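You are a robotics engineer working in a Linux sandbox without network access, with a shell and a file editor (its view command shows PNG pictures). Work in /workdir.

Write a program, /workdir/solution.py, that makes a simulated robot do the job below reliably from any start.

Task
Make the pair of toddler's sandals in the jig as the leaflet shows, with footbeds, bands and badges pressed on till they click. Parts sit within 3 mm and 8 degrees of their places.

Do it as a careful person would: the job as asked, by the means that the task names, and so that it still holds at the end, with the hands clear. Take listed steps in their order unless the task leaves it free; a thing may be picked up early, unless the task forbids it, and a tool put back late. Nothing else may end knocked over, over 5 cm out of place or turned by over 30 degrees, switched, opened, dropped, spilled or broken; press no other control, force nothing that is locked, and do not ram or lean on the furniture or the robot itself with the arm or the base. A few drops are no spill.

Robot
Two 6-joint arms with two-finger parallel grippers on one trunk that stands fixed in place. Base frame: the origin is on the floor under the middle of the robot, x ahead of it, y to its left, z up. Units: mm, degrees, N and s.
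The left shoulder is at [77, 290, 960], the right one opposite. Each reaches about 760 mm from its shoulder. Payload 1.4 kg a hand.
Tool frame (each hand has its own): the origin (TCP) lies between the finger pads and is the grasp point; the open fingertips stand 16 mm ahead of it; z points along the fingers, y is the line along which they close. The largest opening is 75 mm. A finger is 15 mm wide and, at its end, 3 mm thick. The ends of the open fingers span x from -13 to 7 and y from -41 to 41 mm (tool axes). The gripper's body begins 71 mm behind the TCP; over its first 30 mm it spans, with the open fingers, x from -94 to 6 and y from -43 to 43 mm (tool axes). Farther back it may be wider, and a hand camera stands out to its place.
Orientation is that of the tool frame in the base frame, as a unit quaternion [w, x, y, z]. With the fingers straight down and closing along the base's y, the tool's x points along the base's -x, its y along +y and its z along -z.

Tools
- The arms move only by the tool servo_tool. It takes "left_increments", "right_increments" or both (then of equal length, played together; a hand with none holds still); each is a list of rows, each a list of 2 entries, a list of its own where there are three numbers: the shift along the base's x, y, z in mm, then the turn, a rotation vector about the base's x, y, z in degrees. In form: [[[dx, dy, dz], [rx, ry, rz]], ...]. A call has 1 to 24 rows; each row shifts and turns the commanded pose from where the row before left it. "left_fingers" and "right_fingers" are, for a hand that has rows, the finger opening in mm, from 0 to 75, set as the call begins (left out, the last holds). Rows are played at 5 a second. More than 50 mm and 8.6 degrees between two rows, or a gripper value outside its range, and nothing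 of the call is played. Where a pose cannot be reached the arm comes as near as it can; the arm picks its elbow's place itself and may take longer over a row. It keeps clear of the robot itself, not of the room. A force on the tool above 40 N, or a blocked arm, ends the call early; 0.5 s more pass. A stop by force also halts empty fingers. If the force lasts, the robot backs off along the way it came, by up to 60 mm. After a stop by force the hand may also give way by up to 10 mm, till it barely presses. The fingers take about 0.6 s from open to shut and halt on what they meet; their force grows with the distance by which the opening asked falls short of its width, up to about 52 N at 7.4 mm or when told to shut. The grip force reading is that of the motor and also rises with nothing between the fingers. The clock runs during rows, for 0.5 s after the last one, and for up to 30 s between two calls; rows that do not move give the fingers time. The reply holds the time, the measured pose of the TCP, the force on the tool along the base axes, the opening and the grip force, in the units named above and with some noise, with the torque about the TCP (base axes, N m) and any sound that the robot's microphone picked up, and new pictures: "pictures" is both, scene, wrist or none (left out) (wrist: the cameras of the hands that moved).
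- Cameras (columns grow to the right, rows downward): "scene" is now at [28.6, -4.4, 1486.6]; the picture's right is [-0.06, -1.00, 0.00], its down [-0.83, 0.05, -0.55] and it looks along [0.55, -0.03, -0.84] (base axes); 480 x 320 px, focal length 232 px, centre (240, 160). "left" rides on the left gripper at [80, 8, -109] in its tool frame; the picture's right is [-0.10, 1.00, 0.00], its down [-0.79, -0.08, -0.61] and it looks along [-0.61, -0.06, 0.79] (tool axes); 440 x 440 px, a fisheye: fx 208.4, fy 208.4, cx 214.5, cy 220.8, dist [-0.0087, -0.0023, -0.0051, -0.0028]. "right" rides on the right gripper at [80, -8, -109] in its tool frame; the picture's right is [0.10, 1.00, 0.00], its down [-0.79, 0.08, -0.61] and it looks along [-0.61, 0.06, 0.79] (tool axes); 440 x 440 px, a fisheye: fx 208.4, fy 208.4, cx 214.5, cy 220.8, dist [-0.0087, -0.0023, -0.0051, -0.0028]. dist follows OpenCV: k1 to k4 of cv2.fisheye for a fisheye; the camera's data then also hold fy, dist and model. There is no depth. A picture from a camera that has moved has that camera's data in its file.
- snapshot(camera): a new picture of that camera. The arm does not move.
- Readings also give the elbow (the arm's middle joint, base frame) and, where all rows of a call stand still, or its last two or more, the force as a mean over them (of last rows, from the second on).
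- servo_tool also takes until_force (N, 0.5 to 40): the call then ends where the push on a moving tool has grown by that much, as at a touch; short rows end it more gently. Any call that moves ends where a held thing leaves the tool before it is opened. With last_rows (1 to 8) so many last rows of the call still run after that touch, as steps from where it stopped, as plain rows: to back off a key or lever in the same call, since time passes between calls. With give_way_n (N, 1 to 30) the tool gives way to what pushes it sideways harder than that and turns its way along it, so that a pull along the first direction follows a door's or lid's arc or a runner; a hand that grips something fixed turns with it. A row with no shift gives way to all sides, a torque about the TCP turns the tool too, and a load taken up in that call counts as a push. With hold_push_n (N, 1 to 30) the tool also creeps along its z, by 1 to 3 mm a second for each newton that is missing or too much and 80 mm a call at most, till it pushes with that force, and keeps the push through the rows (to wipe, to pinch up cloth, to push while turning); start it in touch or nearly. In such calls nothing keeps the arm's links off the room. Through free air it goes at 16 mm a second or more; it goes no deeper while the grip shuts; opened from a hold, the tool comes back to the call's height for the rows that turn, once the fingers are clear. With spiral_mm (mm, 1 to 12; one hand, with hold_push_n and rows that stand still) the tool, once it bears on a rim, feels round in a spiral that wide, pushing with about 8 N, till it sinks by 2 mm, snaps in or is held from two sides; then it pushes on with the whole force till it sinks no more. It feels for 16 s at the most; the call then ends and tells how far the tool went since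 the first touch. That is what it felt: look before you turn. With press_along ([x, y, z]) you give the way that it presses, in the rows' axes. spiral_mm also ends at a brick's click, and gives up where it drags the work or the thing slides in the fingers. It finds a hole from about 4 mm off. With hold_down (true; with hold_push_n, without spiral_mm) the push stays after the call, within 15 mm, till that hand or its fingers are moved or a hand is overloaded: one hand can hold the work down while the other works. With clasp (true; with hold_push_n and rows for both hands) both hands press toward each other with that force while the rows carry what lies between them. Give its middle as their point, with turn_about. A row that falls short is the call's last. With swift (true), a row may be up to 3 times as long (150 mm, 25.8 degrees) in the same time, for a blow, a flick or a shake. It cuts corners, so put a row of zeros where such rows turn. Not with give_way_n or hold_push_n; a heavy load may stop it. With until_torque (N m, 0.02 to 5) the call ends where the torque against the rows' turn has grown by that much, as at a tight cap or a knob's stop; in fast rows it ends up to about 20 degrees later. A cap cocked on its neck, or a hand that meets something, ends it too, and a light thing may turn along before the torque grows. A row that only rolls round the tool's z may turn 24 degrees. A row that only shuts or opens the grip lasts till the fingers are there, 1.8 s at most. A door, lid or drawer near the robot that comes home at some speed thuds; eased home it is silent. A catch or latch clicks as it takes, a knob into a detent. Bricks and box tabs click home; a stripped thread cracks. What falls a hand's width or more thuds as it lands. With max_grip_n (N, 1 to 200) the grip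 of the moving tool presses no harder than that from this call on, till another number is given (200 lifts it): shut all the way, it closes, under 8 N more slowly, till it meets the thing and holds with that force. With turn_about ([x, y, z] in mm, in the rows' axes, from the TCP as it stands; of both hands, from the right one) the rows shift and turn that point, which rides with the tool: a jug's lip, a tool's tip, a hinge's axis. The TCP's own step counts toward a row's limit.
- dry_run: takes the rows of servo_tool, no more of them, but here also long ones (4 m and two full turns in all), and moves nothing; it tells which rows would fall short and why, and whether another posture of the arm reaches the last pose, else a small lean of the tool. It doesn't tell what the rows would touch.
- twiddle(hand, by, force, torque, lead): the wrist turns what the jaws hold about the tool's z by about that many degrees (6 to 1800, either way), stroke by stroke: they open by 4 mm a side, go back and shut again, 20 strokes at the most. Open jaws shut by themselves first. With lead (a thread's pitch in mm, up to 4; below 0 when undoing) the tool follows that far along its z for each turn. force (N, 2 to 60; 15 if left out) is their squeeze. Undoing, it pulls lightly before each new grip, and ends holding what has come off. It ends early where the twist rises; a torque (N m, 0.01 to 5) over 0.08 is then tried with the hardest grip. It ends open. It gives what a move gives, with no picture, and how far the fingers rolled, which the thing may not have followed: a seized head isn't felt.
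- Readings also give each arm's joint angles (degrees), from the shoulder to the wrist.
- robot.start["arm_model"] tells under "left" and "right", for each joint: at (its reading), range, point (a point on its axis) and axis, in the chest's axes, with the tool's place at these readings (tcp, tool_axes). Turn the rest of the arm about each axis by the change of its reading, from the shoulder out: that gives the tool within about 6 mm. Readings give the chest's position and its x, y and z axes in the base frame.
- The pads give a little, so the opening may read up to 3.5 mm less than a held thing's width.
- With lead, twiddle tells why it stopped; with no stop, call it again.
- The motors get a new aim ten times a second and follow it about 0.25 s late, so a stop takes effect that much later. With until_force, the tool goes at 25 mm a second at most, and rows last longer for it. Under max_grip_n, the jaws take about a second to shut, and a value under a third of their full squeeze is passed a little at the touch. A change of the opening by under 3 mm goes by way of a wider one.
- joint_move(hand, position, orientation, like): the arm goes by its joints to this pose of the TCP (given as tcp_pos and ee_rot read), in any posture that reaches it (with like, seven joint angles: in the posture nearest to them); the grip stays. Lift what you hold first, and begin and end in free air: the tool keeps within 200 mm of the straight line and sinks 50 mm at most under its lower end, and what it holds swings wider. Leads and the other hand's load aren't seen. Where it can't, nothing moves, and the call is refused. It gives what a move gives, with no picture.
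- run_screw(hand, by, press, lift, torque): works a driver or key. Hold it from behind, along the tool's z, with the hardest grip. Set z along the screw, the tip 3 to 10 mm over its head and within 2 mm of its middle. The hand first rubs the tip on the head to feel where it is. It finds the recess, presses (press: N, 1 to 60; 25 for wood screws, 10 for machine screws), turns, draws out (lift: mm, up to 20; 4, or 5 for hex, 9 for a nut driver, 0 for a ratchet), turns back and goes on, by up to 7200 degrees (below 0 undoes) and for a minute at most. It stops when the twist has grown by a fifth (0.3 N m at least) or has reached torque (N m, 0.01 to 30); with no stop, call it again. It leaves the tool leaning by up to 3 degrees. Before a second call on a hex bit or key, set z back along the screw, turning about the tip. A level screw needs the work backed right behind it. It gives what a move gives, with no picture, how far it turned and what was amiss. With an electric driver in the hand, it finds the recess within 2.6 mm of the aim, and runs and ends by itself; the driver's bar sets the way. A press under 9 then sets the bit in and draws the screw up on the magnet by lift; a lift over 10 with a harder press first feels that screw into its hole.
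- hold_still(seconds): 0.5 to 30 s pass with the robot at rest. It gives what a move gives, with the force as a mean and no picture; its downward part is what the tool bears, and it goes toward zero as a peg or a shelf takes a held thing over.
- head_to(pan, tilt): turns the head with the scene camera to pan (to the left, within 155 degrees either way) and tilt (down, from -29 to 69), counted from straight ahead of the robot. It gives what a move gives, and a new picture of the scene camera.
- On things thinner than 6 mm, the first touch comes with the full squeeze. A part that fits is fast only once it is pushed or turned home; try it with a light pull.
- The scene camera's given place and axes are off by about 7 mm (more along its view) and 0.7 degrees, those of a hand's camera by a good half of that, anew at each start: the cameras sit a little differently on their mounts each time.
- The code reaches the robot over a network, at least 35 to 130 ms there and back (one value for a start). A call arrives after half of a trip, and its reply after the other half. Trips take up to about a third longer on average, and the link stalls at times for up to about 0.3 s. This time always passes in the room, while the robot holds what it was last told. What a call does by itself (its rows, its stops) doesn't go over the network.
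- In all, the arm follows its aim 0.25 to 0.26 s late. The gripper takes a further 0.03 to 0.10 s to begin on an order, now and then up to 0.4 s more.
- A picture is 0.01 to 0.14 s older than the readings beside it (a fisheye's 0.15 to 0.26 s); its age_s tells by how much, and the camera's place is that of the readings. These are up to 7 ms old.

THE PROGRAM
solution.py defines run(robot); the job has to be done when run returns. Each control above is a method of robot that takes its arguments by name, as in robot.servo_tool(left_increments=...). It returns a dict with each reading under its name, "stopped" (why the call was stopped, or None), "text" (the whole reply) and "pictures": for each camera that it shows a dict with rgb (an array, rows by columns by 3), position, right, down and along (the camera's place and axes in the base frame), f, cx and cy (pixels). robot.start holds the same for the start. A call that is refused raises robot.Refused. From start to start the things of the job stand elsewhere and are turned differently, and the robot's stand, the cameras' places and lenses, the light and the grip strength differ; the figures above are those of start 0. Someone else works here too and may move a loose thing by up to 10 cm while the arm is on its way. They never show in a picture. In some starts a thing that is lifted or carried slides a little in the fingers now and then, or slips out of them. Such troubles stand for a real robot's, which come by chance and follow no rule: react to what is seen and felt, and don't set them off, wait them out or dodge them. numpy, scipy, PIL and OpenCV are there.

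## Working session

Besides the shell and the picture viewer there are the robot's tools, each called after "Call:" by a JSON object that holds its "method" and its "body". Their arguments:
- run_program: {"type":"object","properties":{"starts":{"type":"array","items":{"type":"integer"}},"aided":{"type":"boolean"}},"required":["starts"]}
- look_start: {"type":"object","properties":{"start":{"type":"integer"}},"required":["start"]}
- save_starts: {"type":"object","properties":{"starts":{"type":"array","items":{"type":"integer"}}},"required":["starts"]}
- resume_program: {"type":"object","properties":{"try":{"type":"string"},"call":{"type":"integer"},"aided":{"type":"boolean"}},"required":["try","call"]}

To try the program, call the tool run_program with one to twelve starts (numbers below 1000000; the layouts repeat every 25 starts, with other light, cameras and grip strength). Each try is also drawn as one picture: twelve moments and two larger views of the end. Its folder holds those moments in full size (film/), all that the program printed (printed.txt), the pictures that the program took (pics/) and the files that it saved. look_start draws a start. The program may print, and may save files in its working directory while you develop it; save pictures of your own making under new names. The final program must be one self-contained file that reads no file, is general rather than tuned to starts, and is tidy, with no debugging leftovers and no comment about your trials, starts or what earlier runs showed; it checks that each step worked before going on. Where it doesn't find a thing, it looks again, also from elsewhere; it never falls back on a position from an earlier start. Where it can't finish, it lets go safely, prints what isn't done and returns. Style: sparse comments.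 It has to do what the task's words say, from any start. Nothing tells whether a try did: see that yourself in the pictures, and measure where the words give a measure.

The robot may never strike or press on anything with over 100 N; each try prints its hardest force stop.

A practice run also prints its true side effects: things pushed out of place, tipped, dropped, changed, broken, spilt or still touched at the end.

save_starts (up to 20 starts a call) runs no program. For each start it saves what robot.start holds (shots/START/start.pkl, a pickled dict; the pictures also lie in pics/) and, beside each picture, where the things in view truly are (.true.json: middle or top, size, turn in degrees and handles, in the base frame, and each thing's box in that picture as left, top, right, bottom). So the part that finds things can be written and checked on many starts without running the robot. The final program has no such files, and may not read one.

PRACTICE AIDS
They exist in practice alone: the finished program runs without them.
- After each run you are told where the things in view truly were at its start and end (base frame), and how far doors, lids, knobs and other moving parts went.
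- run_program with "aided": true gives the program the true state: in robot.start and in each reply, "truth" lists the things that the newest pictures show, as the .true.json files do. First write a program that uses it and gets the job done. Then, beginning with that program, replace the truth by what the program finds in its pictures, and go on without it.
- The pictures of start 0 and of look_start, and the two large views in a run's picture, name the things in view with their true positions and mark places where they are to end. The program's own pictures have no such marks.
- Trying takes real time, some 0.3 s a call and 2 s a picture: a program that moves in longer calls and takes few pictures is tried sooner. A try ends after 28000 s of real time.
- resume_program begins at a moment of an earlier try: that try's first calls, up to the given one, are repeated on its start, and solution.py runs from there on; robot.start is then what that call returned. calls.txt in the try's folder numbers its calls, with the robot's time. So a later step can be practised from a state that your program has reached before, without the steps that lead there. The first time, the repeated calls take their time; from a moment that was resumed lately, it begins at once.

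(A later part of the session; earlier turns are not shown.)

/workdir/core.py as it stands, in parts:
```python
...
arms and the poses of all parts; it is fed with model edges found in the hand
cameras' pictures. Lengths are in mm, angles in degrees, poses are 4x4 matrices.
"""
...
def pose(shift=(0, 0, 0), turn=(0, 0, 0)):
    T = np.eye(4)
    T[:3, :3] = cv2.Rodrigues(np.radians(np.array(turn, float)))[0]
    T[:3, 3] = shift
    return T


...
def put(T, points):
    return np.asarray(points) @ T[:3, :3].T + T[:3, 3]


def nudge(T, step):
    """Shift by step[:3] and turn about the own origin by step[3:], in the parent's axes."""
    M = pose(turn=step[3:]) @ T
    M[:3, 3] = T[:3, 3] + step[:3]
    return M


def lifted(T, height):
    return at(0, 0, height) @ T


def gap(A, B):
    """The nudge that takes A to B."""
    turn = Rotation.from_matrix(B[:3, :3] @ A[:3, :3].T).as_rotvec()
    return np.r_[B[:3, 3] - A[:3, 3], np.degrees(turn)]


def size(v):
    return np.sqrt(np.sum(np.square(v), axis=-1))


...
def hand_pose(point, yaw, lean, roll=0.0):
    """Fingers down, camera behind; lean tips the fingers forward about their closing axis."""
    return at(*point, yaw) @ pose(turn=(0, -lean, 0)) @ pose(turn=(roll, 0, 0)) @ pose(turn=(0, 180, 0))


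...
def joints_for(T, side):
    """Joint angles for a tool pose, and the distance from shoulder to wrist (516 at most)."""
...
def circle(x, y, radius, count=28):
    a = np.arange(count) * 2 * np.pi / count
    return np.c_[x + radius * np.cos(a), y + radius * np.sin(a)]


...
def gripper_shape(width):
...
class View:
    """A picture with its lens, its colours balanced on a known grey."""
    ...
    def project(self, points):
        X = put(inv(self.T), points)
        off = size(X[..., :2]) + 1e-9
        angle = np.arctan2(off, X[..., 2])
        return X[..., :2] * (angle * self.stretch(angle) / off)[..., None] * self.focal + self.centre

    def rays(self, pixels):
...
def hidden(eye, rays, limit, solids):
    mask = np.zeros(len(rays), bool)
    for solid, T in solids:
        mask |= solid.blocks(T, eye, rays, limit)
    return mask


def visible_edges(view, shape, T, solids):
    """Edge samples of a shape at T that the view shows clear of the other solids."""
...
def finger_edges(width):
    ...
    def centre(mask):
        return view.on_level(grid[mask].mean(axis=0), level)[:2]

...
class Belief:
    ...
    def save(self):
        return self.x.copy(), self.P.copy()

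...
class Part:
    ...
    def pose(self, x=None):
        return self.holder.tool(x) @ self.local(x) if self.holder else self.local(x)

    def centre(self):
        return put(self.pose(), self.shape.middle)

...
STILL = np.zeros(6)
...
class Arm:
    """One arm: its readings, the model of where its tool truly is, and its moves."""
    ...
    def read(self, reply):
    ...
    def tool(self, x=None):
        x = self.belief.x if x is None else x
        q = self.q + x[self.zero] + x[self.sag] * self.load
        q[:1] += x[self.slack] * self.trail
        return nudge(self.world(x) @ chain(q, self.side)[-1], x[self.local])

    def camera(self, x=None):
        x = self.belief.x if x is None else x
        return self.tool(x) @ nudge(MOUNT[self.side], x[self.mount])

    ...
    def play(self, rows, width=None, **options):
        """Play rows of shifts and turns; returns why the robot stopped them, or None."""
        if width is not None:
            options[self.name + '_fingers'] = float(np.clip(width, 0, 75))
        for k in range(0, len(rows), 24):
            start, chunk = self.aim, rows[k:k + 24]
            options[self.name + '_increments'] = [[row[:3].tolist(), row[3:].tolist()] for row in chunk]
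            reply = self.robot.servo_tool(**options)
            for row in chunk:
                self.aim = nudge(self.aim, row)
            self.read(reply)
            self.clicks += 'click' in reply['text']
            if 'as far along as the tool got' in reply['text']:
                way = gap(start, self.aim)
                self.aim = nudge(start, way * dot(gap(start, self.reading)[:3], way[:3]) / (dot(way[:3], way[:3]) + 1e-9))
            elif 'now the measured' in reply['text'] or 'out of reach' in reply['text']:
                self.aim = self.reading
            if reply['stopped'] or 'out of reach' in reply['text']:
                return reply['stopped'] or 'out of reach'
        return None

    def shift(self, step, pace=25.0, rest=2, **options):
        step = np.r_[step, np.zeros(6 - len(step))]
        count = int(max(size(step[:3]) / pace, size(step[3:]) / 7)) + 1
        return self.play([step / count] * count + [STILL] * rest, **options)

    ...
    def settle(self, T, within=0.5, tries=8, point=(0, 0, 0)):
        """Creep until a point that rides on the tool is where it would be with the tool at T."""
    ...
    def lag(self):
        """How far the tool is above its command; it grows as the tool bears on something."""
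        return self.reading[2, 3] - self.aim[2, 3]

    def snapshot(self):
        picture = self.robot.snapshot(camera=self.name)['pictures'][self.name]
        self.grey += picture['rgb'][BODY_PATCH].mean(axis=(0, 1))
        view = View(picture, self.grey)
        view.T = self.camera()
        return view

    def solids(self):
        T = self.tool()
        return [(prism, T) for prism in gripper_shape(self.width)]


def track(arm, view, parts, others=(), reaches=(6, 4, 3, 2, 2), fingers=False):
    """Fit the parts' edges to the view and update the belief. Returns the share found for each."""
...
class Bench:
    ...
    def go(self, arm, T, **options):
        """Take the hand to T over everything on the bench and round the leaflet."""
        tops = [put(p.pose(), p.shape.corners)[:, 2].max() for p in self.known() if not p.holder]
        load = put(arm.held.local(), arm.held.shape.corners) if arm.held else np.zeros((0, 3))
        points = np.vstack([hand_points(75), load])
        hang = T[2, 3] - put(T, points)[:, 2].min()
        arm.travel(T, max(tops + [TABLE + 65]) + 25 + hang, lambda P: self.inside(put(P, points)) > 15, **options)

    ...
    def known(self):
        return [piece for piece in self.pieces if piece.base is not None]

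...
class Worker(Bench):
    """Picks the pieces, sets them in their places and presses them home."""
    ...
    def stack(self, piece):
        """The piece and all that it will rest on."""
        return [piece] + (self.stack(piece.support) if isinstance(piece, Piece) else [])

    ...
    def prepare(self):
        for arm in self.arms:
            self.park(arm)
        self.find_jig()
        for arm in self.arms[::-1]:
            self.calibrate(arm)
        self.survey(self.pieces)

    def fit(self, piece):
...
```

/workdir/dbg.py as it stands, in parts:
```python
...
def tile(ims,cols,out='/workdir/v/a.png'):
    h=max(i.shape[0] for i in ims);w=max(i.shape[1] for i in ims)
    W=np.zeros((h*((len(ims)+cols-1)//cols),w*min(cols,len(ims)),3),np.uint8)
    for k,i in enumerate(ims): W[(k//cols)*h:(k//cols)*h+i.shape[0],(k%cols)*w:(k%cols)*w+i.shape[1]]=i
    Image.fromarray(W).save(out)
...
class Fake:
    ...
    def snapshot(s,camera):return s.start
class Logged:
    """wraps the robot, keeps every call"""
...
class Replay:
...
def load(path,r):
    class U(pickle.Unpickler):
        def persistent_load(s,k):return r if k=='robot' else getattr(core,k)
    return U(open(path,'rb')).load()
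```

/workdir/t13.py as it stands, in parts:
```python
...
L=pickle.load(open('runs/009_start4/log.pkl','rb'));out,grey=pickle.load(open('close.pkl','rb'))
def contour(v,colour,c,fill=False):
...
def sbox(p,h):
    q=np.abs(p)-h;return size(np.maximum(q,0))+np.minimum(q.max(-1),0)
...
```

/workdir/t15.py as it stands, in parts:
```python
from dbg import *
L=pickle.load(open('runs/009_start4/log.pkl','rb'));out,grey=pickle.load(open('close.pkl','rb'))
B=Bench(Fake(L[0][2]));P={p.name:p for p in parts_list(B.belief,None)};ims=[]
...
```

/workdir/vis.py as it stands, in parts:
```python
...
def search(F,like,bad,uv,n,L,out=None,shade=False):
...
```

```bash
cd /workdir; d=$(ls -d runs/* | tail -1); echo $d; cat $d/out.txt | cut -c1-220 | head -150
```

```text
runs/013_start4
== checkpoint 50 left sole
plan left sole left [ 7.16 40.21 99.95 25.25 91.29  5.39]
confirm left sole 0.99 [498.91 249.66 748.51]
pick 12.5 None [ 2.67  0.24  1.24  0.06 -0.03  0.04] 0.2
confirm left sole 0.97 [498.76 249.66 748.52]
pick 0 None [ 0.43  0.21 -2.48  0.11  0.01 -0.03] 2.24
grip 64.5 64.5 [-0.21 -0.11  0.44 -0.   -0.11  0.13]
hold left sole 64.5 loose 0.92 [-0.12 -0.2   0.42  0.16 -0.1  -0.14] slid 0.68 tight 0.92 [-0.05 -0.19  0.25  0.06 -0.04 -0.11]
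hold left sole 64.5 loose 0.92 [-0.2  -0.18  0.45 -0.02 -0.34 -0.1 ] slid 0.57 tight 0.92 [-0.1  -0.19  0.32  0.03 -0.15 -0.1 ]
watch {'jig': 0.95, 'rim': 0.79} [-0.96 -1.93  0.14 -0.01  0.1  -0.26]
hold left sole 64.5 loose 0.9 [-0.11 -0.2   0.31  0.2  -0.27 -0.22] slid 0.33 tight 0.9 [-0.1  -0.19  0.31  0.07 -0.18 -0.14]
watch {'jig': 0.57, 'rim': 0.74} [-0.34 -0.31 -0.4   0.13  0.08 -0.14]
near [-1.8  -0.2   8.43  0.08  0.08 -0.05] -1.53 [-0.3 -0.1 -1. ]
near [ 0.24 -0.03  7.35  0.05 -0.14  0.02] 0.87 [-2.   0.9 -0.7]
down [-0.3   0.13  6.16  0.05  0.08  0.01] 0.3 [-2.   0.6  1.1] 0
down [-0.25  0.7   4.19  0.16  0.08  0.01] -0.1 [-0.5  1.7 -0.4] 0
down [-0.42 -0.5   3.08 -0.06  0.08 -0.09] 0.3 [-1.3  0.3  1.3] 0
down [-0.19  0.48  1.4   0.04  0.08 -0.01] 0.1 [-0.5 -0.3  0.8] 0
down [-0.44 -0.3   0.46  0.05  0.19 -0.07] 0.8 [-2.5  1.8  0.7] 0
hold left sole 64.5 loose 0.94 [-0.12 -0.17  0.3   0.33 -0.6  -0.19] slid 0.97 tight 0.94 [-0.09 -0.19  0.32  0.12 -0.24 -0.14]
watch {'jig': 0.44, 'rim': 0.78} [ 0.2   0.11  0.51  0.22 -0.01  0.03]
seen [0.17 0.15 1.41 0.17 0.02 0.07]
placed left sole 1.0 [-0.31 -0.1   0.92  0.01  0.05  0.04]
== checkpoint 94 right sole
plan right sole right [ 26.76  37.   106.74  25.8   95.67  32.05]
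confirm right sole 1.0 [ 431.25 -128.1   748.51]
pick 12.5 None [-0.18  0.84  0.9   0.21 -0.17 -0.15] 0.06
confirm right sole 0.96 [ 431.32 -128.05  748.51]
pick 0 None [ 0.33  0.16 -0.95 -0.02  0.19  0.02] -0.1
grip 64.3 64.5 [ 0.54  0.72 -0.96 -0.15  0.08  0.05]
hold right sole 64.3 loose 0.9 [ 0.2  -0.1   0.05 -0.01 -0.11 -0.54] slid 0.98 tight 0.9 [ 0.16 -0.11  0.08 -0.03 -0.16 -0.46]
hold right sole 64.3 loose 0.85 [ 0.18 -0.13 -0.03  0.15 -0.19 -0.59] slid 0.28 tight 0.87 [ 0.16 -0.12  0.05  0.06 -0.19 -0.51]
watch {'jig': 0.94, 'rim': 0.86, 'left sole': 1.0} [-0.29 -0.23 -0.67 -0.    0.08 -0.06]
hold right sole 64.3 loose 0.86 [ 0.21 -0.14 -0.12  0.06 -0.04 -0.52] slid 0.35 tight 0.86 [ 0.17 -0.13  0.01  0.06 -0.15 -0.51]
watch {'jig': 0.79, 'rim': 1.0, 'left sole': 1.0} [-0.32 -0.61 -1.47 -0.06  0.16 -0.04]
near [ 0.23 -0.15  8.48 -0.07  0.02  0.07] 0.31 [-2.2 -1.6 -0.1]
near [-0.52 -0.84  6.23 -0.15  0.11 -0.13] -0.49 [1.9 1.5 0.2]
down [-0.85 -0.4   2.64  0.16 -0.    0.15] -2.1 [ 2.9  2.2 -0.2] 0
down [-0.46  0.62  3.7  -0.06  0.22  0.07] 0.5 [-0.7 -0.2 -0.4] 0
down [-0.1  -0.09  2.7  -0.06  0.11  0.11] 1.1 [-0.2  0.   1.3] 0
down [ 0.09 -0.13  0.89 -0.05 -0.01 -0.01] 0.8 [1.7 1.6 1.3] 0
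down [ 0.16  0.14  0.4  -0.06 -0.01  0.09] 1.8 [2.6 1.9 4.6] 0
hold right sole 64.3 loose 0.89 [ 0.19 -0.17 -0.02  0.08 -0.05 -0.58] slid 0.2 tight 0.89 [ 0.17 -0.14  0.01  0.06 -0.13 -0.52]
watch {'jig': 0.71, 'rim': 0.94, 'left sole': 1.0} [-0.47 -0.05 -0.63 -0.05  0.18  0.18]
seen [-0.03  0.49  0.75 -0.08  0.1   0.25]
placed right sole 0.99 [-0.16  0.03  0.63  0.01  0.19  0.04]
== checkpoint 137 left light module
plan left light module left [-5.19 61.8  59.81 36.71 96.67 17.05]
confirm left light module 0.86 [605.74 360.92 747.97]
pick 13.0 None [-0.25 -0.58  0.05  0.04  0.14  0.02] 3.47
confirm left light module 0.9 [606.07 360.94 747.97]
pick 0 None [-0.09 -0.09  0.49  0.08  0.14  0.22] 3.03
grip 28.9 30 [-1.18 -0.98  1.13 -0.23  0.2  -0.2 ]
hold left light module 28.9 loose 0.85 [-0.9   0.05  0.18 -0.21  7.72  0.25] slid 2.43 tight 0.82 [-0.42  0.07 -0.16 -0.02  0.65  0.2 ]
hold left light module 28.9 loose 0.81 [ 0.31  0.03  4.46 -0.25 33.67  0.32] slid 10.7 tight 0.67 [-0.64  0.05 -0.16 -0.03  1.06  0.29]
watch {'jig': 0.96, 'rim': 0.27, 'left sole': 1.0, 'right sole': 0.99} [-0.75 -2.14 -0.18  0.01 -0.08 -0.16]
hold left light module 28.9 loose 0.59 [-0.03  0.01  5.22  0.4  32.46 -0.44] slid 1.28 tight 0.64 [ 0.27 -0.01  4.61  0.05 33.37  0.25]
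watch {'jig': 0.67, 'rim': 0.06, 'left sole': 0.76, 'right sole': 0.8} [ 0.12 -0.01 -0.65  0.08 -0.12 -0.06]
near [-0.16  0.07 16.52  0.04 -0.   -0.09] -0.53 [ 1.5 -0.1 -1.2]
near [ 0.19 -0.28 14.8  -0.21 -0.11  0.16] 0.0 [-1.6  1.   1.5]
down [ 0.36  0.14 14.09 -0.22  0.    0.12] 0.8 [-1.4  0.7  1.4] 0
down [ 0.98 -0.21 13.63 -0.26 -0.21  0.25] 1.8 [-3.3  2.5  2.2] 0
down [-0.22  0.12 11.96  0.14 -0.09 -0.02] 1.6 [-1.   0.3  1.5] 0
down [-0.71  0.58 10.37  0.14  0.06 -0.04] 1.5 [-0.3  0.8  1.3] 0
down [0.18 0.29 8.59 0.24 0.17 0.01] 1.2 [-0.5  0.8  1.4] 0
hold left light module 28.9 loose 0.16 [ 0.77  0.02  4.13 -0.26 33.2   0.45] slid 0.74 tight 0.16 [ 0.34  0.01  4.51 -0.1  33.46  0.21]
watch {'jig': 0.83, 'rim': 0.08, 'left sole': 0.67, 'right sole': 0.79} [ 0.13 -0.16  0.1   0.04 -0.14 -0.05]
seen [0.06 0.1  9.41 0.25 0.21 0.14]
placed left light module 0.2 [ 0.06  0.67  0.65 -0.04  0.    0.1 ]
== checkpoint 170 left squeaker
plan left squeaker left [-31.07  45.76  90.6   31.04  83.36 -34.12]
confirm left squeaker 0.98 [437.66 520.85 747.97]
pick 13.0 None [ 0.77 -0.22 -0.18  0.11 -0.32 -0.02] 2.19
confirm left squeaker 0.8 [438.8  520.8  747.95]
pick 0 None [-0.54  1.38 -0.45  0.08  0.13  0.19] 2.26
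grip 14.6 16 [-0.31 -0.06  0.49 -0.11  0.02 -0.22]
hold left squeaker 14.6 loose 0.82 [-2.31 -0.47  2.96  0.56 -6.65  0.09] slid 5.49 tight 0.63 [-0.62 -0.09 -0.14  0.03 -0.14 -0.01]
hold left squeaker 14.3 loose 0.91 [ -1.84  -0.39   3.01   0.42 -10.1    0.16] slid 0.9 tight 0.92 [-1.89 -0.4   2.94  0.56 -8.96  0.17]
watch {'jig': 0.99, 'rim': 0.36, 'left sole': 0.97, 'right sole': 1.0} [-0.47 -0.86 -0.66 -0.07  0.02 -0.09]
hold left squeaker 14.3 loose 1.0 [-1.85 -0.42  3.09  0.78 -9.73  0.13] slid 0.3 tight 1.0 [-1.83 -0.41  2.96  0.64 -9.44  0.14]
watch {'jig': 0.98, 'rim': 0.27, 'left sole': 0.97, 'right sole': 1.0} [-0.13 -0.19 -0.67  0.03 -0.04 -0.01]
near [-2.16  0.17 14.11  0.08  0.41 -0.17] -0.82 [ 4.2 -1.9 -0.8]
near [ 0.11  0.04 14.89 -0.11 -0.14  0.12] 1.01 [-2.3  1.3  0.7]
down [ 0.56 -0.53 13.75  0.06  0.3   0.03] 0.3 [ 1.1 -0.6  0.5] 0
down [-1.99  0.52  9.79  0.18  0.28 -0.05] -2.2 [ 4.  -0.8 -0.6] 0
down [ 1.62  0.01  9.84  0.   -0.15  0.11] -0.6 [-3.6  0.9  0.8] 0
down [ 0.26 -0.17  8.06  0.01 -0.15  0.04] -0.9 [ 4.9 -2.2  1.5] 0
hold left squeaker 14.6 loose 1.0 [ -2.38  -0.34   3.74   0.48 -10.65   0.15] slid 1.26 tight 1.0 [-2.1  -0.4   3.31  0.67 -9.22  0.16]
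watch {'jig': 0.97, 'rim': 0.21, 'left sole': 0.95, 'right sole': 1.0} [-0.23  0.43 -0.86  0.04 -0.04  0.01]
seen [0.18 0.41 7.26 0.05 0.07 0.05]
placed left squeaker 0.39 [ 0.62 -0.02  0.36  0.    0.01  0.01]
== checkpoint 208 left heel cushion
plan left heel cushion left [-26.26  52.39  78.31  35.24  87.   -14.63]
confirm left heel cushion 0.85 [489.08 506.93 747.95]
pick 13.0 None [-0.47  0.92  3.17 -0.03 -0.19  0.33] 1.42
confirm left heel cushion 0.96 [490.51 507.68 747.92]
pick 0 None [-0.54  0.84 -1.03  0.27 -0.08  0.03] 1.87
grip 24.6 26 [-0.23  0.02  0.05  0.18  0.03 -0.28]
hold left heel cushion 24.6 loose 1.0 [-2.4  -0.46  3.66  0.69  0.12  0.06] slid 4.54 tight 1.0 [-0.27 -0.22  0.29  0.12  0.14 -0.02]
hold left heel cushion 24.6 loose 0.98 [-2.46 -0.45  3.48  0.46  2.17  0.02] slid 4.28 tight 0.94 [-0.44 -0.31  0.54  0.13  0.24 -0.02]
watch {'jig': 0.92, 'rim': 0.28, 'left sole': 0.98, 'right sole': 1.0} [ 0.47  0.75 -0.23 -0.04 -0.07  0.18]
hold left heel cushion 24.6 loose 0.98 [-2.11 -0.45  4.04  0.23 -3.5  -0.  ] slid 5.07 tight 0.92 [-0.53 -0.3   0.79  0.15  0.2  -0.03]
watch {'jig': 0.98, 'rim': 0.24, 'left sole': 0.96, 'right sole': 1.0} [ 0.37  0.18 -0.33 -0.04 -0.13  0.11]
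near [-0.33 -0.1  16.54 -0.16  0.07  0.1 ] -0.19 [ 0.7 -0.4  0.5]
near [ 0.03  0.13 14.68 -0.02  0.05 -0.09] -0.94 [-0.5  0.7 -0.3]
down [ 0.46  0.02 14.17 -0.05 -0.06 -0.09] 1.0 [ 0.9 -0.3  0.9] 0
down [-0.27 -0.24 12.58 -0.04 -0.07 -0.22] 0.9 [-1.9  1.9  1.1] 0
down [ 0.49 -0.12 12.09 -0.07 -0.05  0.1 ] 1.9 [0.3 0.4 0.6] 0
down [ 0.17  0.07 11.2  -0.07 -0.05  0.09] 2.6 [0.3 0.1 0.9] 0
down [-0.48  0.19  9.42 -0.06 -0.05  0.  ] 2.3 [0.2 0.5 0.7] 0
down [-0.56 -0.13  8.67  0.03  0.28  0.  ] 3.0 [-3.   1.6  4. ] 0
hold left heel cushion 24.6 loose 1.0 [-2.91 -0.5   4.87  0.46 -3.18  0.04] slid 5.82 tight 0.94 [-0.71 -0.32  1.03  0.14  0.22 -0.03]
watch {'jig': 0.98, 'rim': 0.26, 'left sole': 0.93, 'right sole': 1.0} [ 0.46  0.85 -0.67 -0.03 -0.19  0.16]
seen [-0.08  0.16  8.61  0.08  0.2   0.09]
placed left heel cushion 0.52 [ 1.29 -1.17  1.13  0.01  0.01  0.01]
== checkpoint 239 right light module
plan right light module left [ 59.83  66.23  51.87  34.19  75.83 -30.84]
confirm right light module 0.82 [ 351.9  -212.31  748.  ]
pick 13.0 None [-0.77  1.44  2.35 -0.08 -0.07 -0.04] -0.16
confirm right light module 0.82 [ 350.97 -210.99  748.03]
pick 0 None [-0.99  1.57 -4.82  0.5   0.12 -0.01] 2.13
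grip 28.9 30 [-0.51 -0.59  0.4  -0.09  0.21 -0.05]
hold right light module 28.9 loose 0.86 [ 0.08 -0.06 -0.28  0.12  3.97 -0.47] slid 1.54 tight 0.87 [ 0.06 -0.1  -0.    0.19  0.8  -0.19]
   # 251 left hand out of reach, approached as far as the arm can: row 2 (row 2: the arm would meet the other arm; short by 29.0 mm and 0.0 degrees)
Traceback (most recent call last):
  File "solution.py", line 13, in run
    if not p.done:dump(W,r,p.name);W.fit(p)
                                   ~~~~~^^^
  File "/workdir/core.py", line 1260, in fit
    self.place(piece)
    ~~~~~~~~~~^^^^^^^
  File "/workdir/core.py", line 1202, in place
    self.go(arm, target(piece.entry + HOVER))
    ~~~~~~~^^^^^^^^^^^^^^^^^^^^^^^^^^^^^^^^^^
  File "/workdir/core.py", line 923, in go
    arm.travel(T, max(tops + [TABLE + 65]) + 25 + hang, lambda P: self.inside(put(P, points)) > 15, **options)
    ~~~~~~~~~~^^^^^^^^^^^^^^^^^^^^^^^^^^^^^^^^^^^^^^^^^^^^^^^^^^^^^^^^^^^^^^^^^^^^^^^^^^^^^^^^^^^^^^^^^^^^^^^^
  File "/workdir/core.py", line 796, in travel
    raise Trouble(f'the {self.name} arm was stopped on its way: {stopped}')
core.Trouble: the left arm was stopped on its way: out of reach
```

```bash
cd /workdir && cat > show.py <<'E'
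import sys,pickle,glob,cv2,numpy as np
from PIL import Image
# show.py run from to [cols] [zoom] [half]
d=glob.glob(f'runs/{sys.argv[1]}*')[0];L=pickle.load(open(d+'/log.pkl','rb'))
import re
m=re.search(r'checkpoint (\d+)',open(d+'/out.txt').read());base=int(m[1]) if L[0][2].get('time_s',1)>0 else 0
a,b=int(sys.argv[2]),int(sys.argv[3]);cols,k,h=[float(x) for x in (sys.argv[4:]+['4','2','100'][len(sys.argv[4:]):])];h=int(h);cols=int(cols)
ims=[]
for i,(n,kw,r) in enumerate(L):
    if a<=i+base<=b and n in('snapshot','head_to') and i:
        for c,p in r['pictures'].items():
            im=p['rgb']
            if c!='scene':im=im[::-1,::-1][max(225-h,0):225+h,max(222-h,0):222+h]
            im=cv2.resize(np.ascontiguousarray(im),None,fx=k,fy=k,interpolation=cv2.INTER_CUBIC);cv2.putText(im,f'{i+base} {c[0]}',(4,18),0,.6,(255,255,0),2);ims.append(im)
H=max(i.shape[0] for i in ims);Wd=max(i.shape[1] for i in ims)
W=np.zeros((H*((len(ims)+cols-1)//cols),Wd*min(cols,len(ims)),3),np.uint8)
for j,i in enumerate(ims): W[(j//cols)*H:(j//cols)*H+i.shape[0],(j%cols)*Wd:(j%cols)*Wd+i.shape[1]]=i
Image.fromarray(W).save('v/a.png')
E
python3 show.py 013 137 239 7 2 65
```

```text
(no output)
```

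View /workdir/v/a.png

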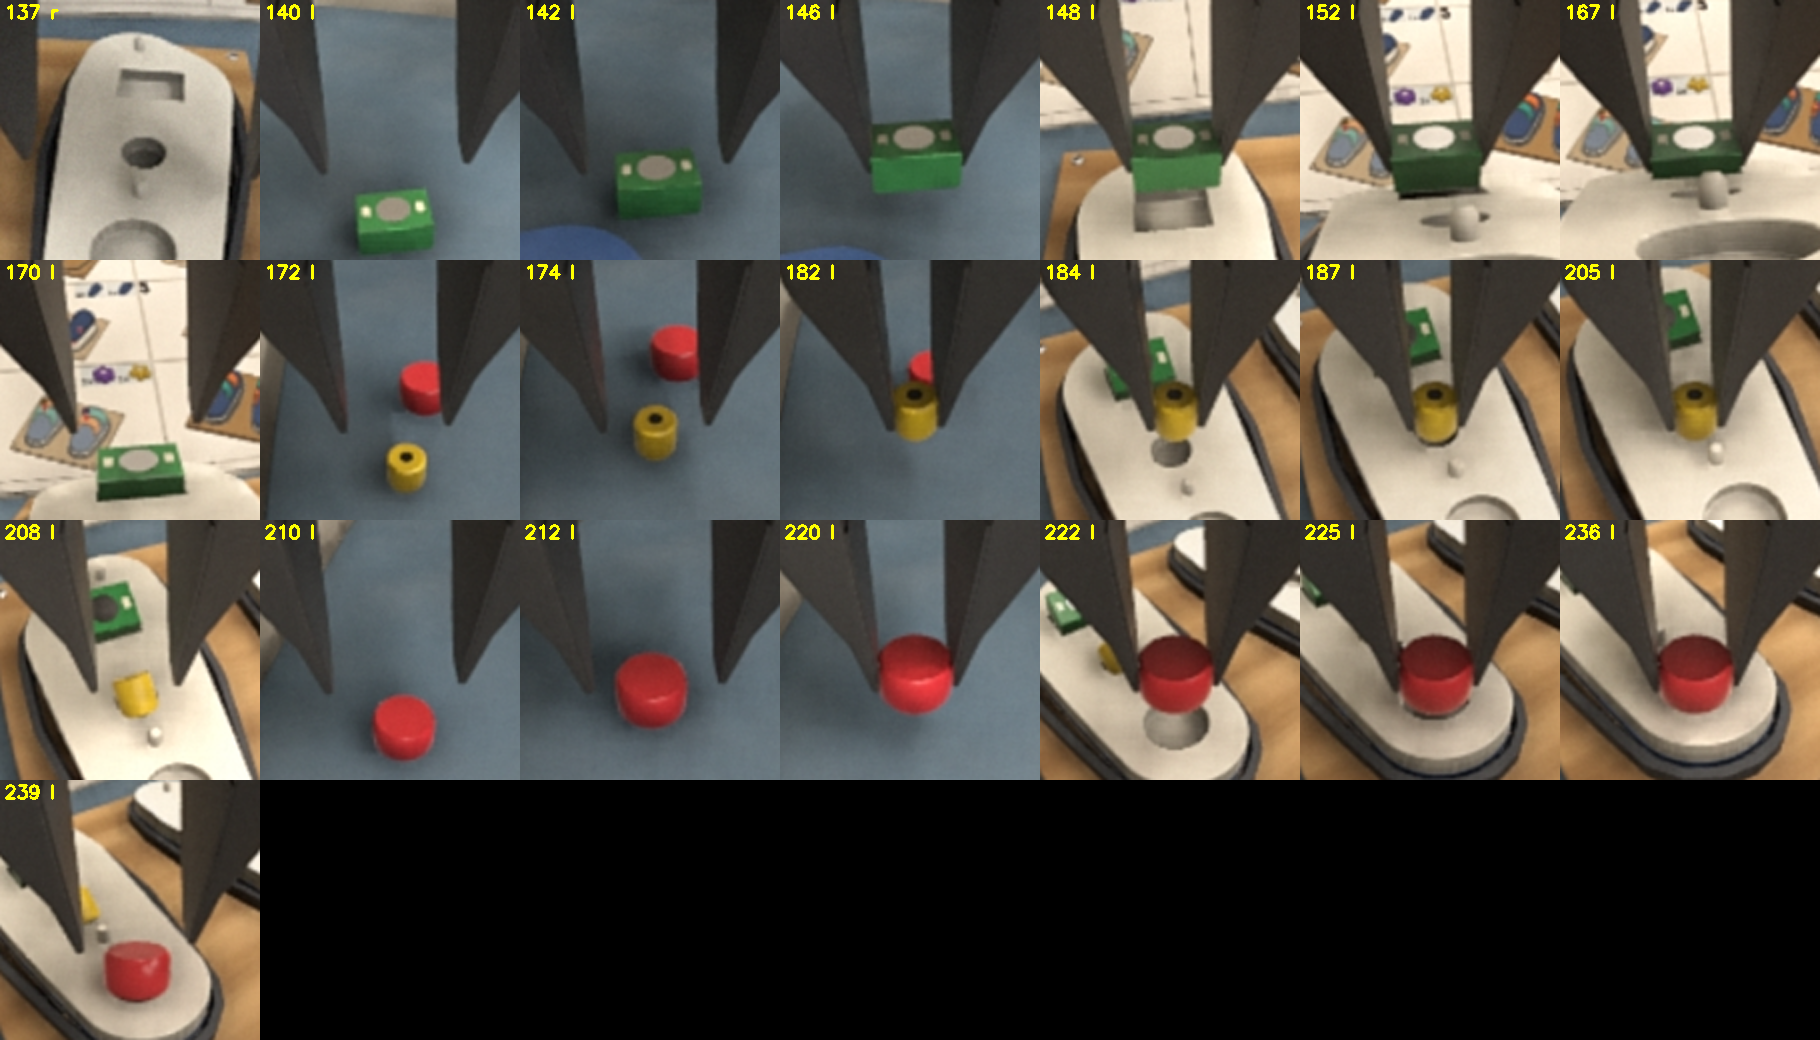

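```bash
cd /workdir && cat >> dbg.py <<'E'
def wire(view,items,k=4,half=70,centre=None):
    im=cv2.resize(np.uint8(np.clip(view.image,0,255)),None,fx=k,fy=k,interpolation=cv2.INTER_CUBIC)
    for P,c in items:
        for u in view.project(P):
            if np.all(np.abs(u)<1000):cv2.circle(im,tuple(np.int32(((u+.5)*k-.5)*8)),6,c,-1,cv2.LINE_AA,3)
    im=im[::-1,::-1];c=np.int32((439-view.project(centre))*k) if centre is not None else np.array([222,225])*k
    c=np.clip(c,half*k,(440-half)*k)
    return np.ascontiguousarray(im[c[1]-half*k:c[1]+half*k,c[0]-half*k:c[0]+half*k])
def scene_wire(W,arm,view,k=4,half=70):
    items=[(put(arm.tool(),finger_edges(arm.width)[0]),(0,255,255))]
    for p in W.known()+W.fixed:
        if size(p.centre()-arm.tool()[:3,3])<170:
            E=visible_edges(view,p.shape,p.pose(),arm.solids()+[(o.shape,o.pose()) for o in W.known() if o is not p])
            if len(E[0]):items.append((put(p.pose(),E[0]),(255,255,0) if p.holder else (255,0,255)))
    return wire(view,items,k,half)
def replay(run,ck,until,show=(),k=4,half=70,cols=3,step=None):
    """re-run the present code on a log from a checkpoint; overlays at the listed calls"""
    import re
    d=glob.glob(f'/workdir/runs/{run}*')[0];L=pickle.load(open(d+'/log.pkl','rb'))
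    base=int(re.search(r'checkpoint (\d+)',open(d+'/out.txt').read())[1]) if L[0][2].get('time_s',1)>0 else 0
    ims=[];last={}
    class R(Replay):
        def __getattr__(s,n):
            f=Replay.__getattr__(s,n)
            def g(**kw):
                if s.i+base in show and last:
                    im=scene_wire(W,last['arm'],last['view'],k,half);cv2.putText(im,str(s.i+base),(4,18),0,.6,(255,255,0),2);ims.append(im)
                if s.i+base>=until:raise EOFError
                return f(**kw)
            return g
    r=R(L);r.i=ck-base
    W=load(f'{d}/ck_{ck:04d}.pkl',r) if ck else Worker(r)
    snap=Arm.snapshot
    def spy(a):
        v=snap(a);last.update(arm=a,view=v);return v
    Arm.snapshot=spy
    try:
        if step:step(W)
        else:
            if not ck:W.prepare()
            for p in W.pieces:
                if not p.done:W.fit(p)
    except EOFError:pass
    finally:Arm.snapshot=snap
    if ims:tile(ims,cols)
    return W,last,L,base
E
python3 -c "
from dbg import *
W,*_=replay('013',208,240,(210,212,220,222,225,236),half=65)
a=W.arms[0];x=W.belief.x;print(x[a.mount],np.sqrt(np.diag(W.belief.P))[a.mount],x[a.stand],x[a.zero],x[a.sag])" | tail -1
```

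```text
[ 0.55  0.11 -2.1   0.35 -0.2  -0.2 ] [0.13 0.29 0.17 0.07 0.07 0.1 ] [20.14  7.69 -8.07  0.79  0.33  1.48] [ 0.21 -1.41  0.74  2.17 -0.16  2.54] [0.   0.03 0.04 0.47 0.45 0.  ]<string>:4: RuntimeWarning: invalid value encountered in sqrt
```

View /workdir/v/a.png

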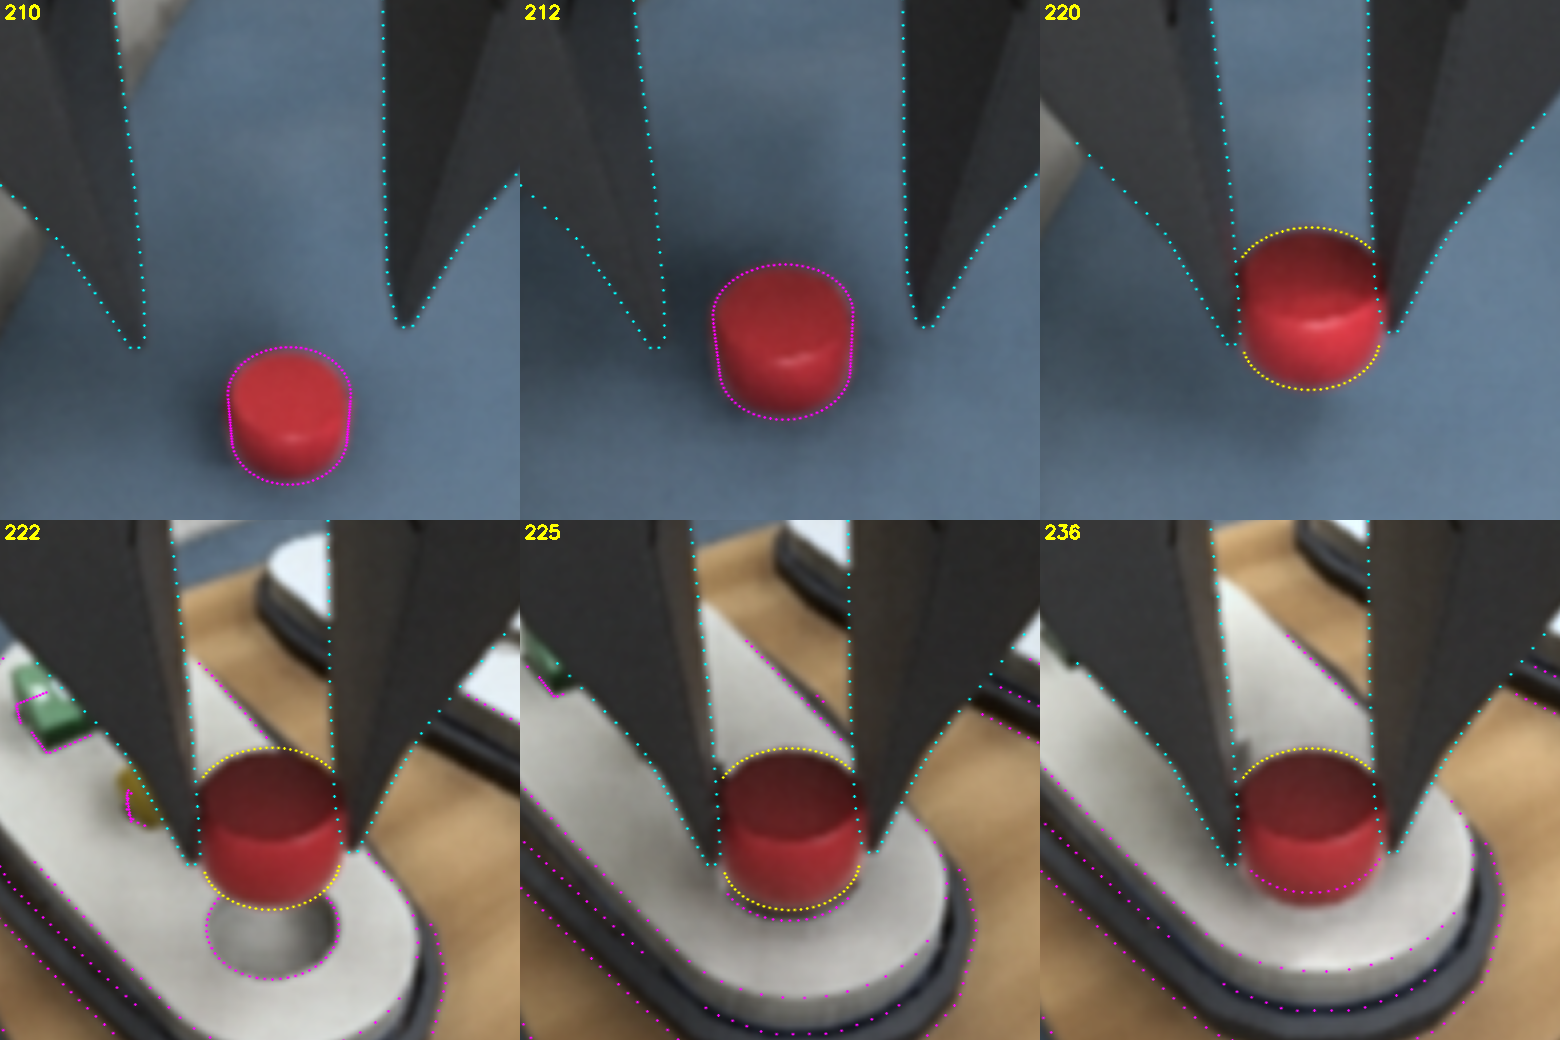

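```bash
cd /workdir && cat > t16.py <<'E'
from t13 import *
def cyl(X,s):
    r,h,e=s;q=np.stack([np.hypot(X[...,0],X[...,1])-r+e,np.abs(X[...,2]-8)-h/2+e],-1);return size(np.maximum(q,0))+np.minimum(q.max(-1),0)-e
def bx(X,s):
    a,b,h,e=s;return sbox(X-(0,0,8),np.array([a,b,h/2])-e)-e
for ck,name,calls,sdf,s0 in ((208,'left heel cushion',(210,212,220),cyl,[13,16,1]),(170,'left squeaker',(172,174,182),cyl,[8,16,1]),(137,'left light module',(140,142,146),bx,[11,15,16,1]),(239,'right light module',(241,243,250),bx,[11,15,16,1])):
    import contextlib,io
    with contextlib.redirect_stdout(io.StringIO()):W,last,L,base=replay('013',ck,calls[0])
    calls=[i+base for i,l in enumerate(L) if l[0]=='snapshot' and i+base>ck][:3]
    a=W.arms[0];p=[p for p in W.pieces if p.name==name][0];V=[]
    for i in range(calls[0]-base,calls[-1]-base+1):
        n,k,o=L[i]
        if n=='servo_tool':
            if i+base<calls[-1]-1:a.read(o)
        else:
            v=View(o['pictures']['left'],a.grey);v.T=a.camera();R=v.rays(contour(v,p.shape.colour,p.centre(),True));R=R[~hidden(v.T[:3,3],R,np.inf,[(q,a.tool()) for q in gripper_shape(a.width-3)])];V.append((v,R))
    T0=p.pose()
    def res(x,V=V):
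        T=nudge(T0,np.r_[x[:3],0,0,x[3]]);o=[]
        for v,R in V:
            M=inv(T);e=put(M,v.T[:3,3]);r=R@M[:3,:3].T;t=size(e-(0,0,8))+np.linspace(-20,20,161)
            o.append(sdf(e+t[None,:,None]*r[:,None],x[4:]).min(1))
        return np.r_[np.concatenate(o),x[3]*.01]
    s=least_squares(res,np.r_[0,0,0,0,s0],loss='soft_l1',f_scale=.2,diff_step=None,x_scale=1);print(name,calls,s.x,np.median(np.abs(s.fun)))
    s=least_squares(lambda x:res(x,V[:2]),np.r_[0,0,0,0,s0],loss='soft_l1',f_scale=.2);print('  two',s.x,np.median(np.abs(s.fun)),[v.T[:3,3] for v,R in V])
E
python3 t16.py
```

```text
left heel cushion [210, 212, 220] [-3.08 -0.48  4.1  -0.04 12.54 19.35  4.82] 0.23190332091459576
  two [-5.77 -0.87  7.4   0.15 12.23 19.42  5.14] 0.1587280807680882 [array([378.95, 488.94, 893.13]), array([384.63, 486.52, 865.21]), array([385.93, 487.45, 854.28])]
left squeaker [172, 174, 182] [-3.9   0.24  5.63  0.16  7.66 17.88  3.84] 0.20591692152564933
  two [-5.95  0.45  8.18 -0.53  7.49 15.78  2.44] 0.19985087322692952 [array([330.34, 532.71, 889.92]), array([330.67, 528.98, 868.81]), array([332.45, 527.85, 854.06])]
left light module [140, 142, 146] [-2.6  -1.26  2.71  0.07 10.48 14.58 14.18 -4.26] 0.18584106599557781
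  two [-1.83 -1.03  2.06  0.48 11.17 14.91 16.25  2.4 ] 0.11070345489425026 [array([494.2 , 313.51, 876.07]), array([495.61, 313.76, 852.81]), array([497.39, 312.89, 838.74])]
right light module [241, 243, 250] [-1.04  9.75  5.35 -1.54  9.1  14.36 11.6  -3.61] 0.9291001945651023
  two [ 0.74 27.39 19.06 -4.25  8.28 12.48  9.73 -3.76] 0.8379216471700364 [array([361.59, -77.2 , 856.36]), array([361.89, -83.03, 834.38]), array([358.18, -80.19, 825.07])]
```

```bash
cd /workdir && cat > t17.py <<'E'
from dbg import *
L=pickle.load(open('runs/013_start4/log.pkl','rb'));W=load('runs/012_start4/ck_0050.pkl',None)
aim={a.name:a.aim for a in W.arms};prev={}
for i,(n,k,o) in enumerate(L):
    if n!='servo_tool':continue
    name='left' if 'left_increments' in k else 'right';side=1 if name=='left' else -1
    for r in k[name+'_increments']:aim[name]=nudge(aim[name],np.r_[r[0],r[1]])
    w,x,y,z=o[name+'_ee_rot'];T=pose(o[name+'_tcp_pos'],np.degrees(Rotation.from_quat([x,y,z,w]).as_rotvec()))
    qc,q=joints_for(aim[name],side)[0],joints_for(T,side)[0]
    if name in prev and int(sys.argv[1])<=i+50<=int(sys.argv[2]):print(i+50,len(k[name+'_increments']),'dcmd',qc-prev[name][0],'dq',q-prev[name][1],'err',qc-q)
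    prev[name]=(qc,q)
E
python3 t17.py 172 206
```

```text
173 3 dcmd [ 0.63  1.99  2.03 -4.04 -0.14  0.39] dq [ 0.58  2.1   1.74 -3.52 -0.07  0.34] err [ 0.07  0.06  0.48 -0.73 -0.23 -0.03]
175 3 dcmd [ 0.18  0.1   0.01 -0.46 -0.05  0.16] dq [ 0.06  0.02  0.28 -0.7  -0.23  0.11] err [ 0.19  0.14  0.21 -0.5  -0.05  0.02]
176 3 dcmd [ 0.13  1.61  0.36 -1.92  0.18  0.06] dq [ 0.27  1.43  0.56 -2.01  0.04  0.04] err [ 0.05  0.32  0.01 -0.4   0.1   0.04]
177 3 dcmd [-0.27  0.16 -0.18  0.09  0.14  0.02] dq [-0.28  0.23  0.01 -0.06 -0.07 -0.05] err [ 0.06  0.25 -0.18 -0.25  0.31  0.11]
178 3 dcmd [ 0.03 -0.07 -0.19  0.16  0.21  0.07] dq [ 0.13  0.05 -0.35  0.11  0.31 -0.01] err [-0.04  0.13 -0.02 -0.21  0.22  0.19]
179 3 dcmd [-0.12 -0.12  0.16  0.05 -0.09  0.08] dq [-0.07 -0.18  0.44 -0.28  0.02  0.28] err [-0.1   0.18 -0.31  0.12  0.1  -0.  ]
180 1 dcmd [0. 0. 0. 0. 0. 0.] dq [ 0.05  0.1  -0.25  0.14  0.01  0.05] err [-0.15  0.08 -0.06 -0.02  0.09 -0.06]
181 4 dcmd [ 0.   -3.41 -1.61  5.01  0.    0.  ] dq [-0.12 -3.23 -1.5   4.9  -0.05 -0.01] err [-0.03 -0.09 -0.16  0.1   0.14 -0.05]
183 23 dcmd [ 55.     8.08 -21.21  18.05   7.65  40.2 ] dq [ 55.05   7.59 -20.91  17.88   7.44  40.2 ] err [-0.07  0.39 -0.46  0.26  0.35 -0.05]
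185 3 dcmd [-0.28  4.51 -4.41  2.31  0.1  -0.06] dq [-0.29  4.47 -4.34  2.04  0.09  0.08] err [-0.06  0.43 -0.52  0.53  0.35 -0.19]
186 3 dcmd [ 0.15  0.08  0.12  0.05 -0.01 -0.14] dq [ 0.04  0.32 -0.26  0.38 -0.14 -0.41] err [ 0.04  0.19 -0.14  0.2   0.49  0.08]
188 3 dcmd [ 0.14  0.49 -0.62  0.42  0.02  0.2 ] dq [ 0.18  0.38 -0.46  0.14  0.23  0.06] err [ 0.01  0.3  -0.3   0.47  0.27  0.21]
189 3 dcmd [-0.14  0.11 -0.15  0.27 -0.22  0.14] dq [-0.04  0.22 -0.44  0.7  -0.01  0.19] err [-0.1   0.19 -0.01  0.04  0.06  0.16]
190 3 dcmd [-0.1  -0.11  0.29 -0.43 -0.21 -0.06] dq [-0.19 -0.14  0.92 -0.59 -0.18  0.07] err [-0.02  0.22 -0.64  0.2   0.03  0.03]
191 3 dcmd [ 0.19  0.03 -0.63  0.15 -0.03 -0.12] dq [ 0.21  0.08 -1.04  0.26  0.08 -0.05] err [-0.03  0.17 -0.23  0.09 -0.08 -0.04]
192 3 dcmd [-0.12 -0.05  0.42 -0.12 -0.11 -0.07] dq [-0.11 -0.13  0.93 -0.47 -0.1   0.03] err [-0.05  0.25 -0.74  0.44 -0.09 -0.14]
193 3 dcmd [ 0.09  0.08 -0.52  0.35 -0.01 -0.1 ] dq [ 0.13  0.09 -0.63  0.32  0.07 -0.01] err [-0.08  0.25 -0.62  0.47 -0.17 -0.24]
194 3 dcmd [-0.14 -0.01  0.13  0.02 -0.08 -0.09] dq [-0.2   0.24 -0.89  0.73 -0.15 -0.06] err [-0.02  0.    0.4  -0.24 -0.1  -0.27]
195 3 dcmd [ 0.17 -0.24  1.01 -0.71  0.08 -0.03] dq [ 0.22 -0.08  1.33 -0.78 -0.01 -0.14] err [-0.07 -0.16  0.08 -0.18 -0.01 -0.17]
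196 3 dcmd [-0.15 -0.05 -0.17 -0.19  0.09  0.11] dq [-0.19 -0.28 -0.05 -0.36  0.06 -0.08] err [-0.03  0.08 -0.04 -0.01  0.01  0.02]
197 3 dcmd [ 0.14  0.23 -0.11  0.16  0.03  0.19] dq [ 0.14  0.02  0.07  0.02 -0.02  0.03] err [-0.03  0.29 -0.23  0.13  0.06  0.18]
198 3 dcmd [-0.03  0.22 -0.19  0.14  0.05  0.16] dq [-0.04 -0.01  0.29 -0.17 -0.02  0.19] err [-0.03  0.52 -0.7   0.44  0.14  0.15]
199 3 dcmd [-0.    0.23 -0.48  0.31  0.07 -0.03] dq [-0.06  0.03 -0.1  -0.05  0.03  0.05] err [ 0.03  0.71 -1.08  0.8   0.18  0.07]
200 3 dcmd [ 0.1   0.32 -0.23  0.09  0.04 -0.08] dq [ 0.07  0.88 -1.34  0.94 -0.01 -0.04] err [ 0.06  0.15  0.03 -0.05  0.24  0.03]
201 3 dcmd [-0.01 -0.47  1.22 -1.05  0.06 -0.04] dq [ 0.09 -0.39  1.7  -1.27  0.11 -0.03] err [-0.04  0.08 -0.45  0.17  0.18  0.02]
202 3 dcmd [-0.15  0.24 -0.14 -0.43 -0.06 -0.  ] dq [-0.18  0.33 -0.7  -0.11  0.01  0.05] err [-0.01 -0.01  0.11 -0.16  0.12 -0.03]
203 3 dcmd [ 0.13 -0.1   0.56 -0.32 -0.06 -0.05] dq [ 0.13 -0.17  0.75 -0.58  0.01  0.02] err [-0.02  0.06 -0.09  0.1   0.05 -0.09]
204 3 dcmd [0. 0. 0. 0. 0. 0.] dq [ 0.   -0.02  0.05 -0.02  0.    0.  ] err [-0.02  0.08 -0.13  0.12  0.05 -0.1 ]
206 1 dcmd [0. 0. 0. 0. 0. 0.] dq [ 0.01  0.01 -0.02  0.01  0.    0.01] err [-0.03  0.07 -0.11  0.11  0.05 -0.11]
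```

```bash
cd /workdir && cp solution.py sol_dev.py && cat > exp.py <<'E'
import sys; sys.path.insert(0,'/workdir')
from dbg import *
import traceback,contextlib
def harness(body):
  def run(robot):
    r=Logged(robot)
    with open('out.txt','w',buffering=1) as f,contextlib.redirect_stdout(f):
      try:
        if robot.start.get('time_s',1)>0:
            path=open('/workdir/resume.txt').read().strip();r.base=int(path[-8:-4]);W=load('/workdir/'+path,r);print('== checkpoint',r.base)
        else:
            W=Worker(r);W.prepare()
        body(W,r)
      except Exception:traceback.print_exc(file=f)
      finally:r.save()
  return run
E
cat > solution.py <<'E'
import sys; sys.path.insert(0,'/workdir')
from exp import *
@harness
def run(W,r):
    a=W.arms[1];S=W.pieces[1].pose();rng=np.random.default_rng(0)
    def err():return joints_for(a.aim,a.side)[0]-a.q
    W.go(a,hand_pose(put(S,(-16,0,60)),20,12),width=0)
    for step in ((0,0,-10),(1,0,0),(-1,0,0),(0,0,-1.5),(0,0,-1.5),(0,1,0),(2,0,0),(-2,0,-1),(0,0,5)):
        a.shift(step,rest=0);print(step,a.reply['time_s'],err(),gap(a.aim,a.reading)[:3])
        for k in range(4):a.play([STILL]);print('     ',a.reply['time_s'],err(),gap(a.aim,a.reading)[:3])
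    for name,p in (('table',put(W.jig,(-135,-100,0))),('plate',put(W.jig,(-85,-108,12))),('sole',put(S,(5,0,17))),('cushion',put(S,(-62,0,9))),('module',put(S,(29.8,0,9))),('sole',put(S,(5,0,17)))):
        T=hand_pose(p+(0,0,16.5),10,0)
        W.go(a,lifted(T,14));track(a,a.snapshot(),W.fixed+W.pieces[:2],W.known());a.settle(lifted(T,9),1)
        a.shift((0,0,-3));print(name,'free',a.force,a.lag())
        s=a.shift((0,0,-16),pace=1.0,rest=0,until_force=4);print(name,s,a.tool()[:3,3]-(0,0,16.5),a.reading[:3,3],a.force,a.lag())
        for k in range(2):a.shift((0,0,-2));print('    ',a.tool()[:3,3]-(0,0,16.5),a.force,a.lag())
        a.shift((0,0,25))
E
echo runs/013_start4/ck_0137.pkl > resume.txt
```

```text
(no output)
```

Call:
{"method": "resume_program", "body": {"try": "013_start4", "call": 137}}

```text
start 4: the program ran to its end; ended at 307 s after 65 calls; force stops 0; side effects: none; picture: runs/014_start4/film.png
truly, at the start (base frame, mm): left sandal sole middle [496.0, 248.0, 752.0], turned -89.0 degrees; heel cushion middle [488.0, 502.0, 748.0], turned 16.0 degrees; squeaker middle [438.0, 518.0, 748.0], turned -66.0 degrees; light module middle [604.0, 354.0, 748.0], turned 117.0 degrees; right sandal sole middle [421.0, -128.0, 752.0], turned -95.0 degrees; heel cushion middle [585.0, -405.0, 748.0], turned -98.0 degrees; squeaker middle [624.0, -341.0, 748.0], turned -93.0 degrees; light module middle [339.0, -208.0, 748.0], turned 179.0 degrees; left sandal footbed middle [484.0, 373.0, 747.0], turned -92.0 degrees; orange low sandal band middle [338.0, 287.0, 763.0], turned 158.0 degrees; teal high sandal band middle [305.0, 419.0, 769.0], turned -136.0 degrees; yellow star badge middle [315.0, 19.0, 759.0], turned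 -90.0 degrees; right sandal footbed middle [508.0, -241.0, 747.0], turned -93.0 degrees; teal low sandal band middle [329.0, -349.0, 763.0], turned 6.0 degrees; orange high sandal band middle [509.0, -409.0, 769.0], turned -47.0 degrees; purple flower badge middle [315.0, 80.0, 759.0], turned -90.0 degrees
truly, at the end (base frame, mm): left sandal sole middle [492.0, 112.0, 764.0], turned -90.0 degrees; heel cushion middle [488.0, 502.0, 748.0], turned 16.0 degrees; squeaker middle [438.0, 518.0, 748.0], turned -66.0 degrees; light module middle [604.0, 354.0, 748.0], turned 117.0 degrees; right sandal sole middle [492.0, -12.0, 764.0], turned -90.0 degrees; heel cushion middle [585.0, -405.0, 748.0], turned -98.0 degrees; squeaker middle [624.0, -341.0, 748.0], turned -93.0 degrees; light module middle [339.0, -208.0, 748.0], turned 179.0 degrees; left sandal footbed middle [484.0, 373.0, 747.0], turned -92.0 degrees; orange low sandal band middle [338.0, 287.0, 763.0], turned 158.0 degrees; teal high sandal band middle [305.0, 419.0, 769.0], turned -136.0 degrees; yellow star badge middle [315.0, 19.0, 759.0], turned -90.0 degrees; right sandal footbed middle [508.0, -241.0, 747.0], turned -93.0 degrees; teal low sandal band middle [329.0, -349.0, 763.0], turned 6.0 degrees; orange high sandal band middle [509.0, -409.0, 769.0], turned -47.0 degrees; purple flower badge middle [315.0, 80.0, 759.0], turned -90.0 degrees
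```

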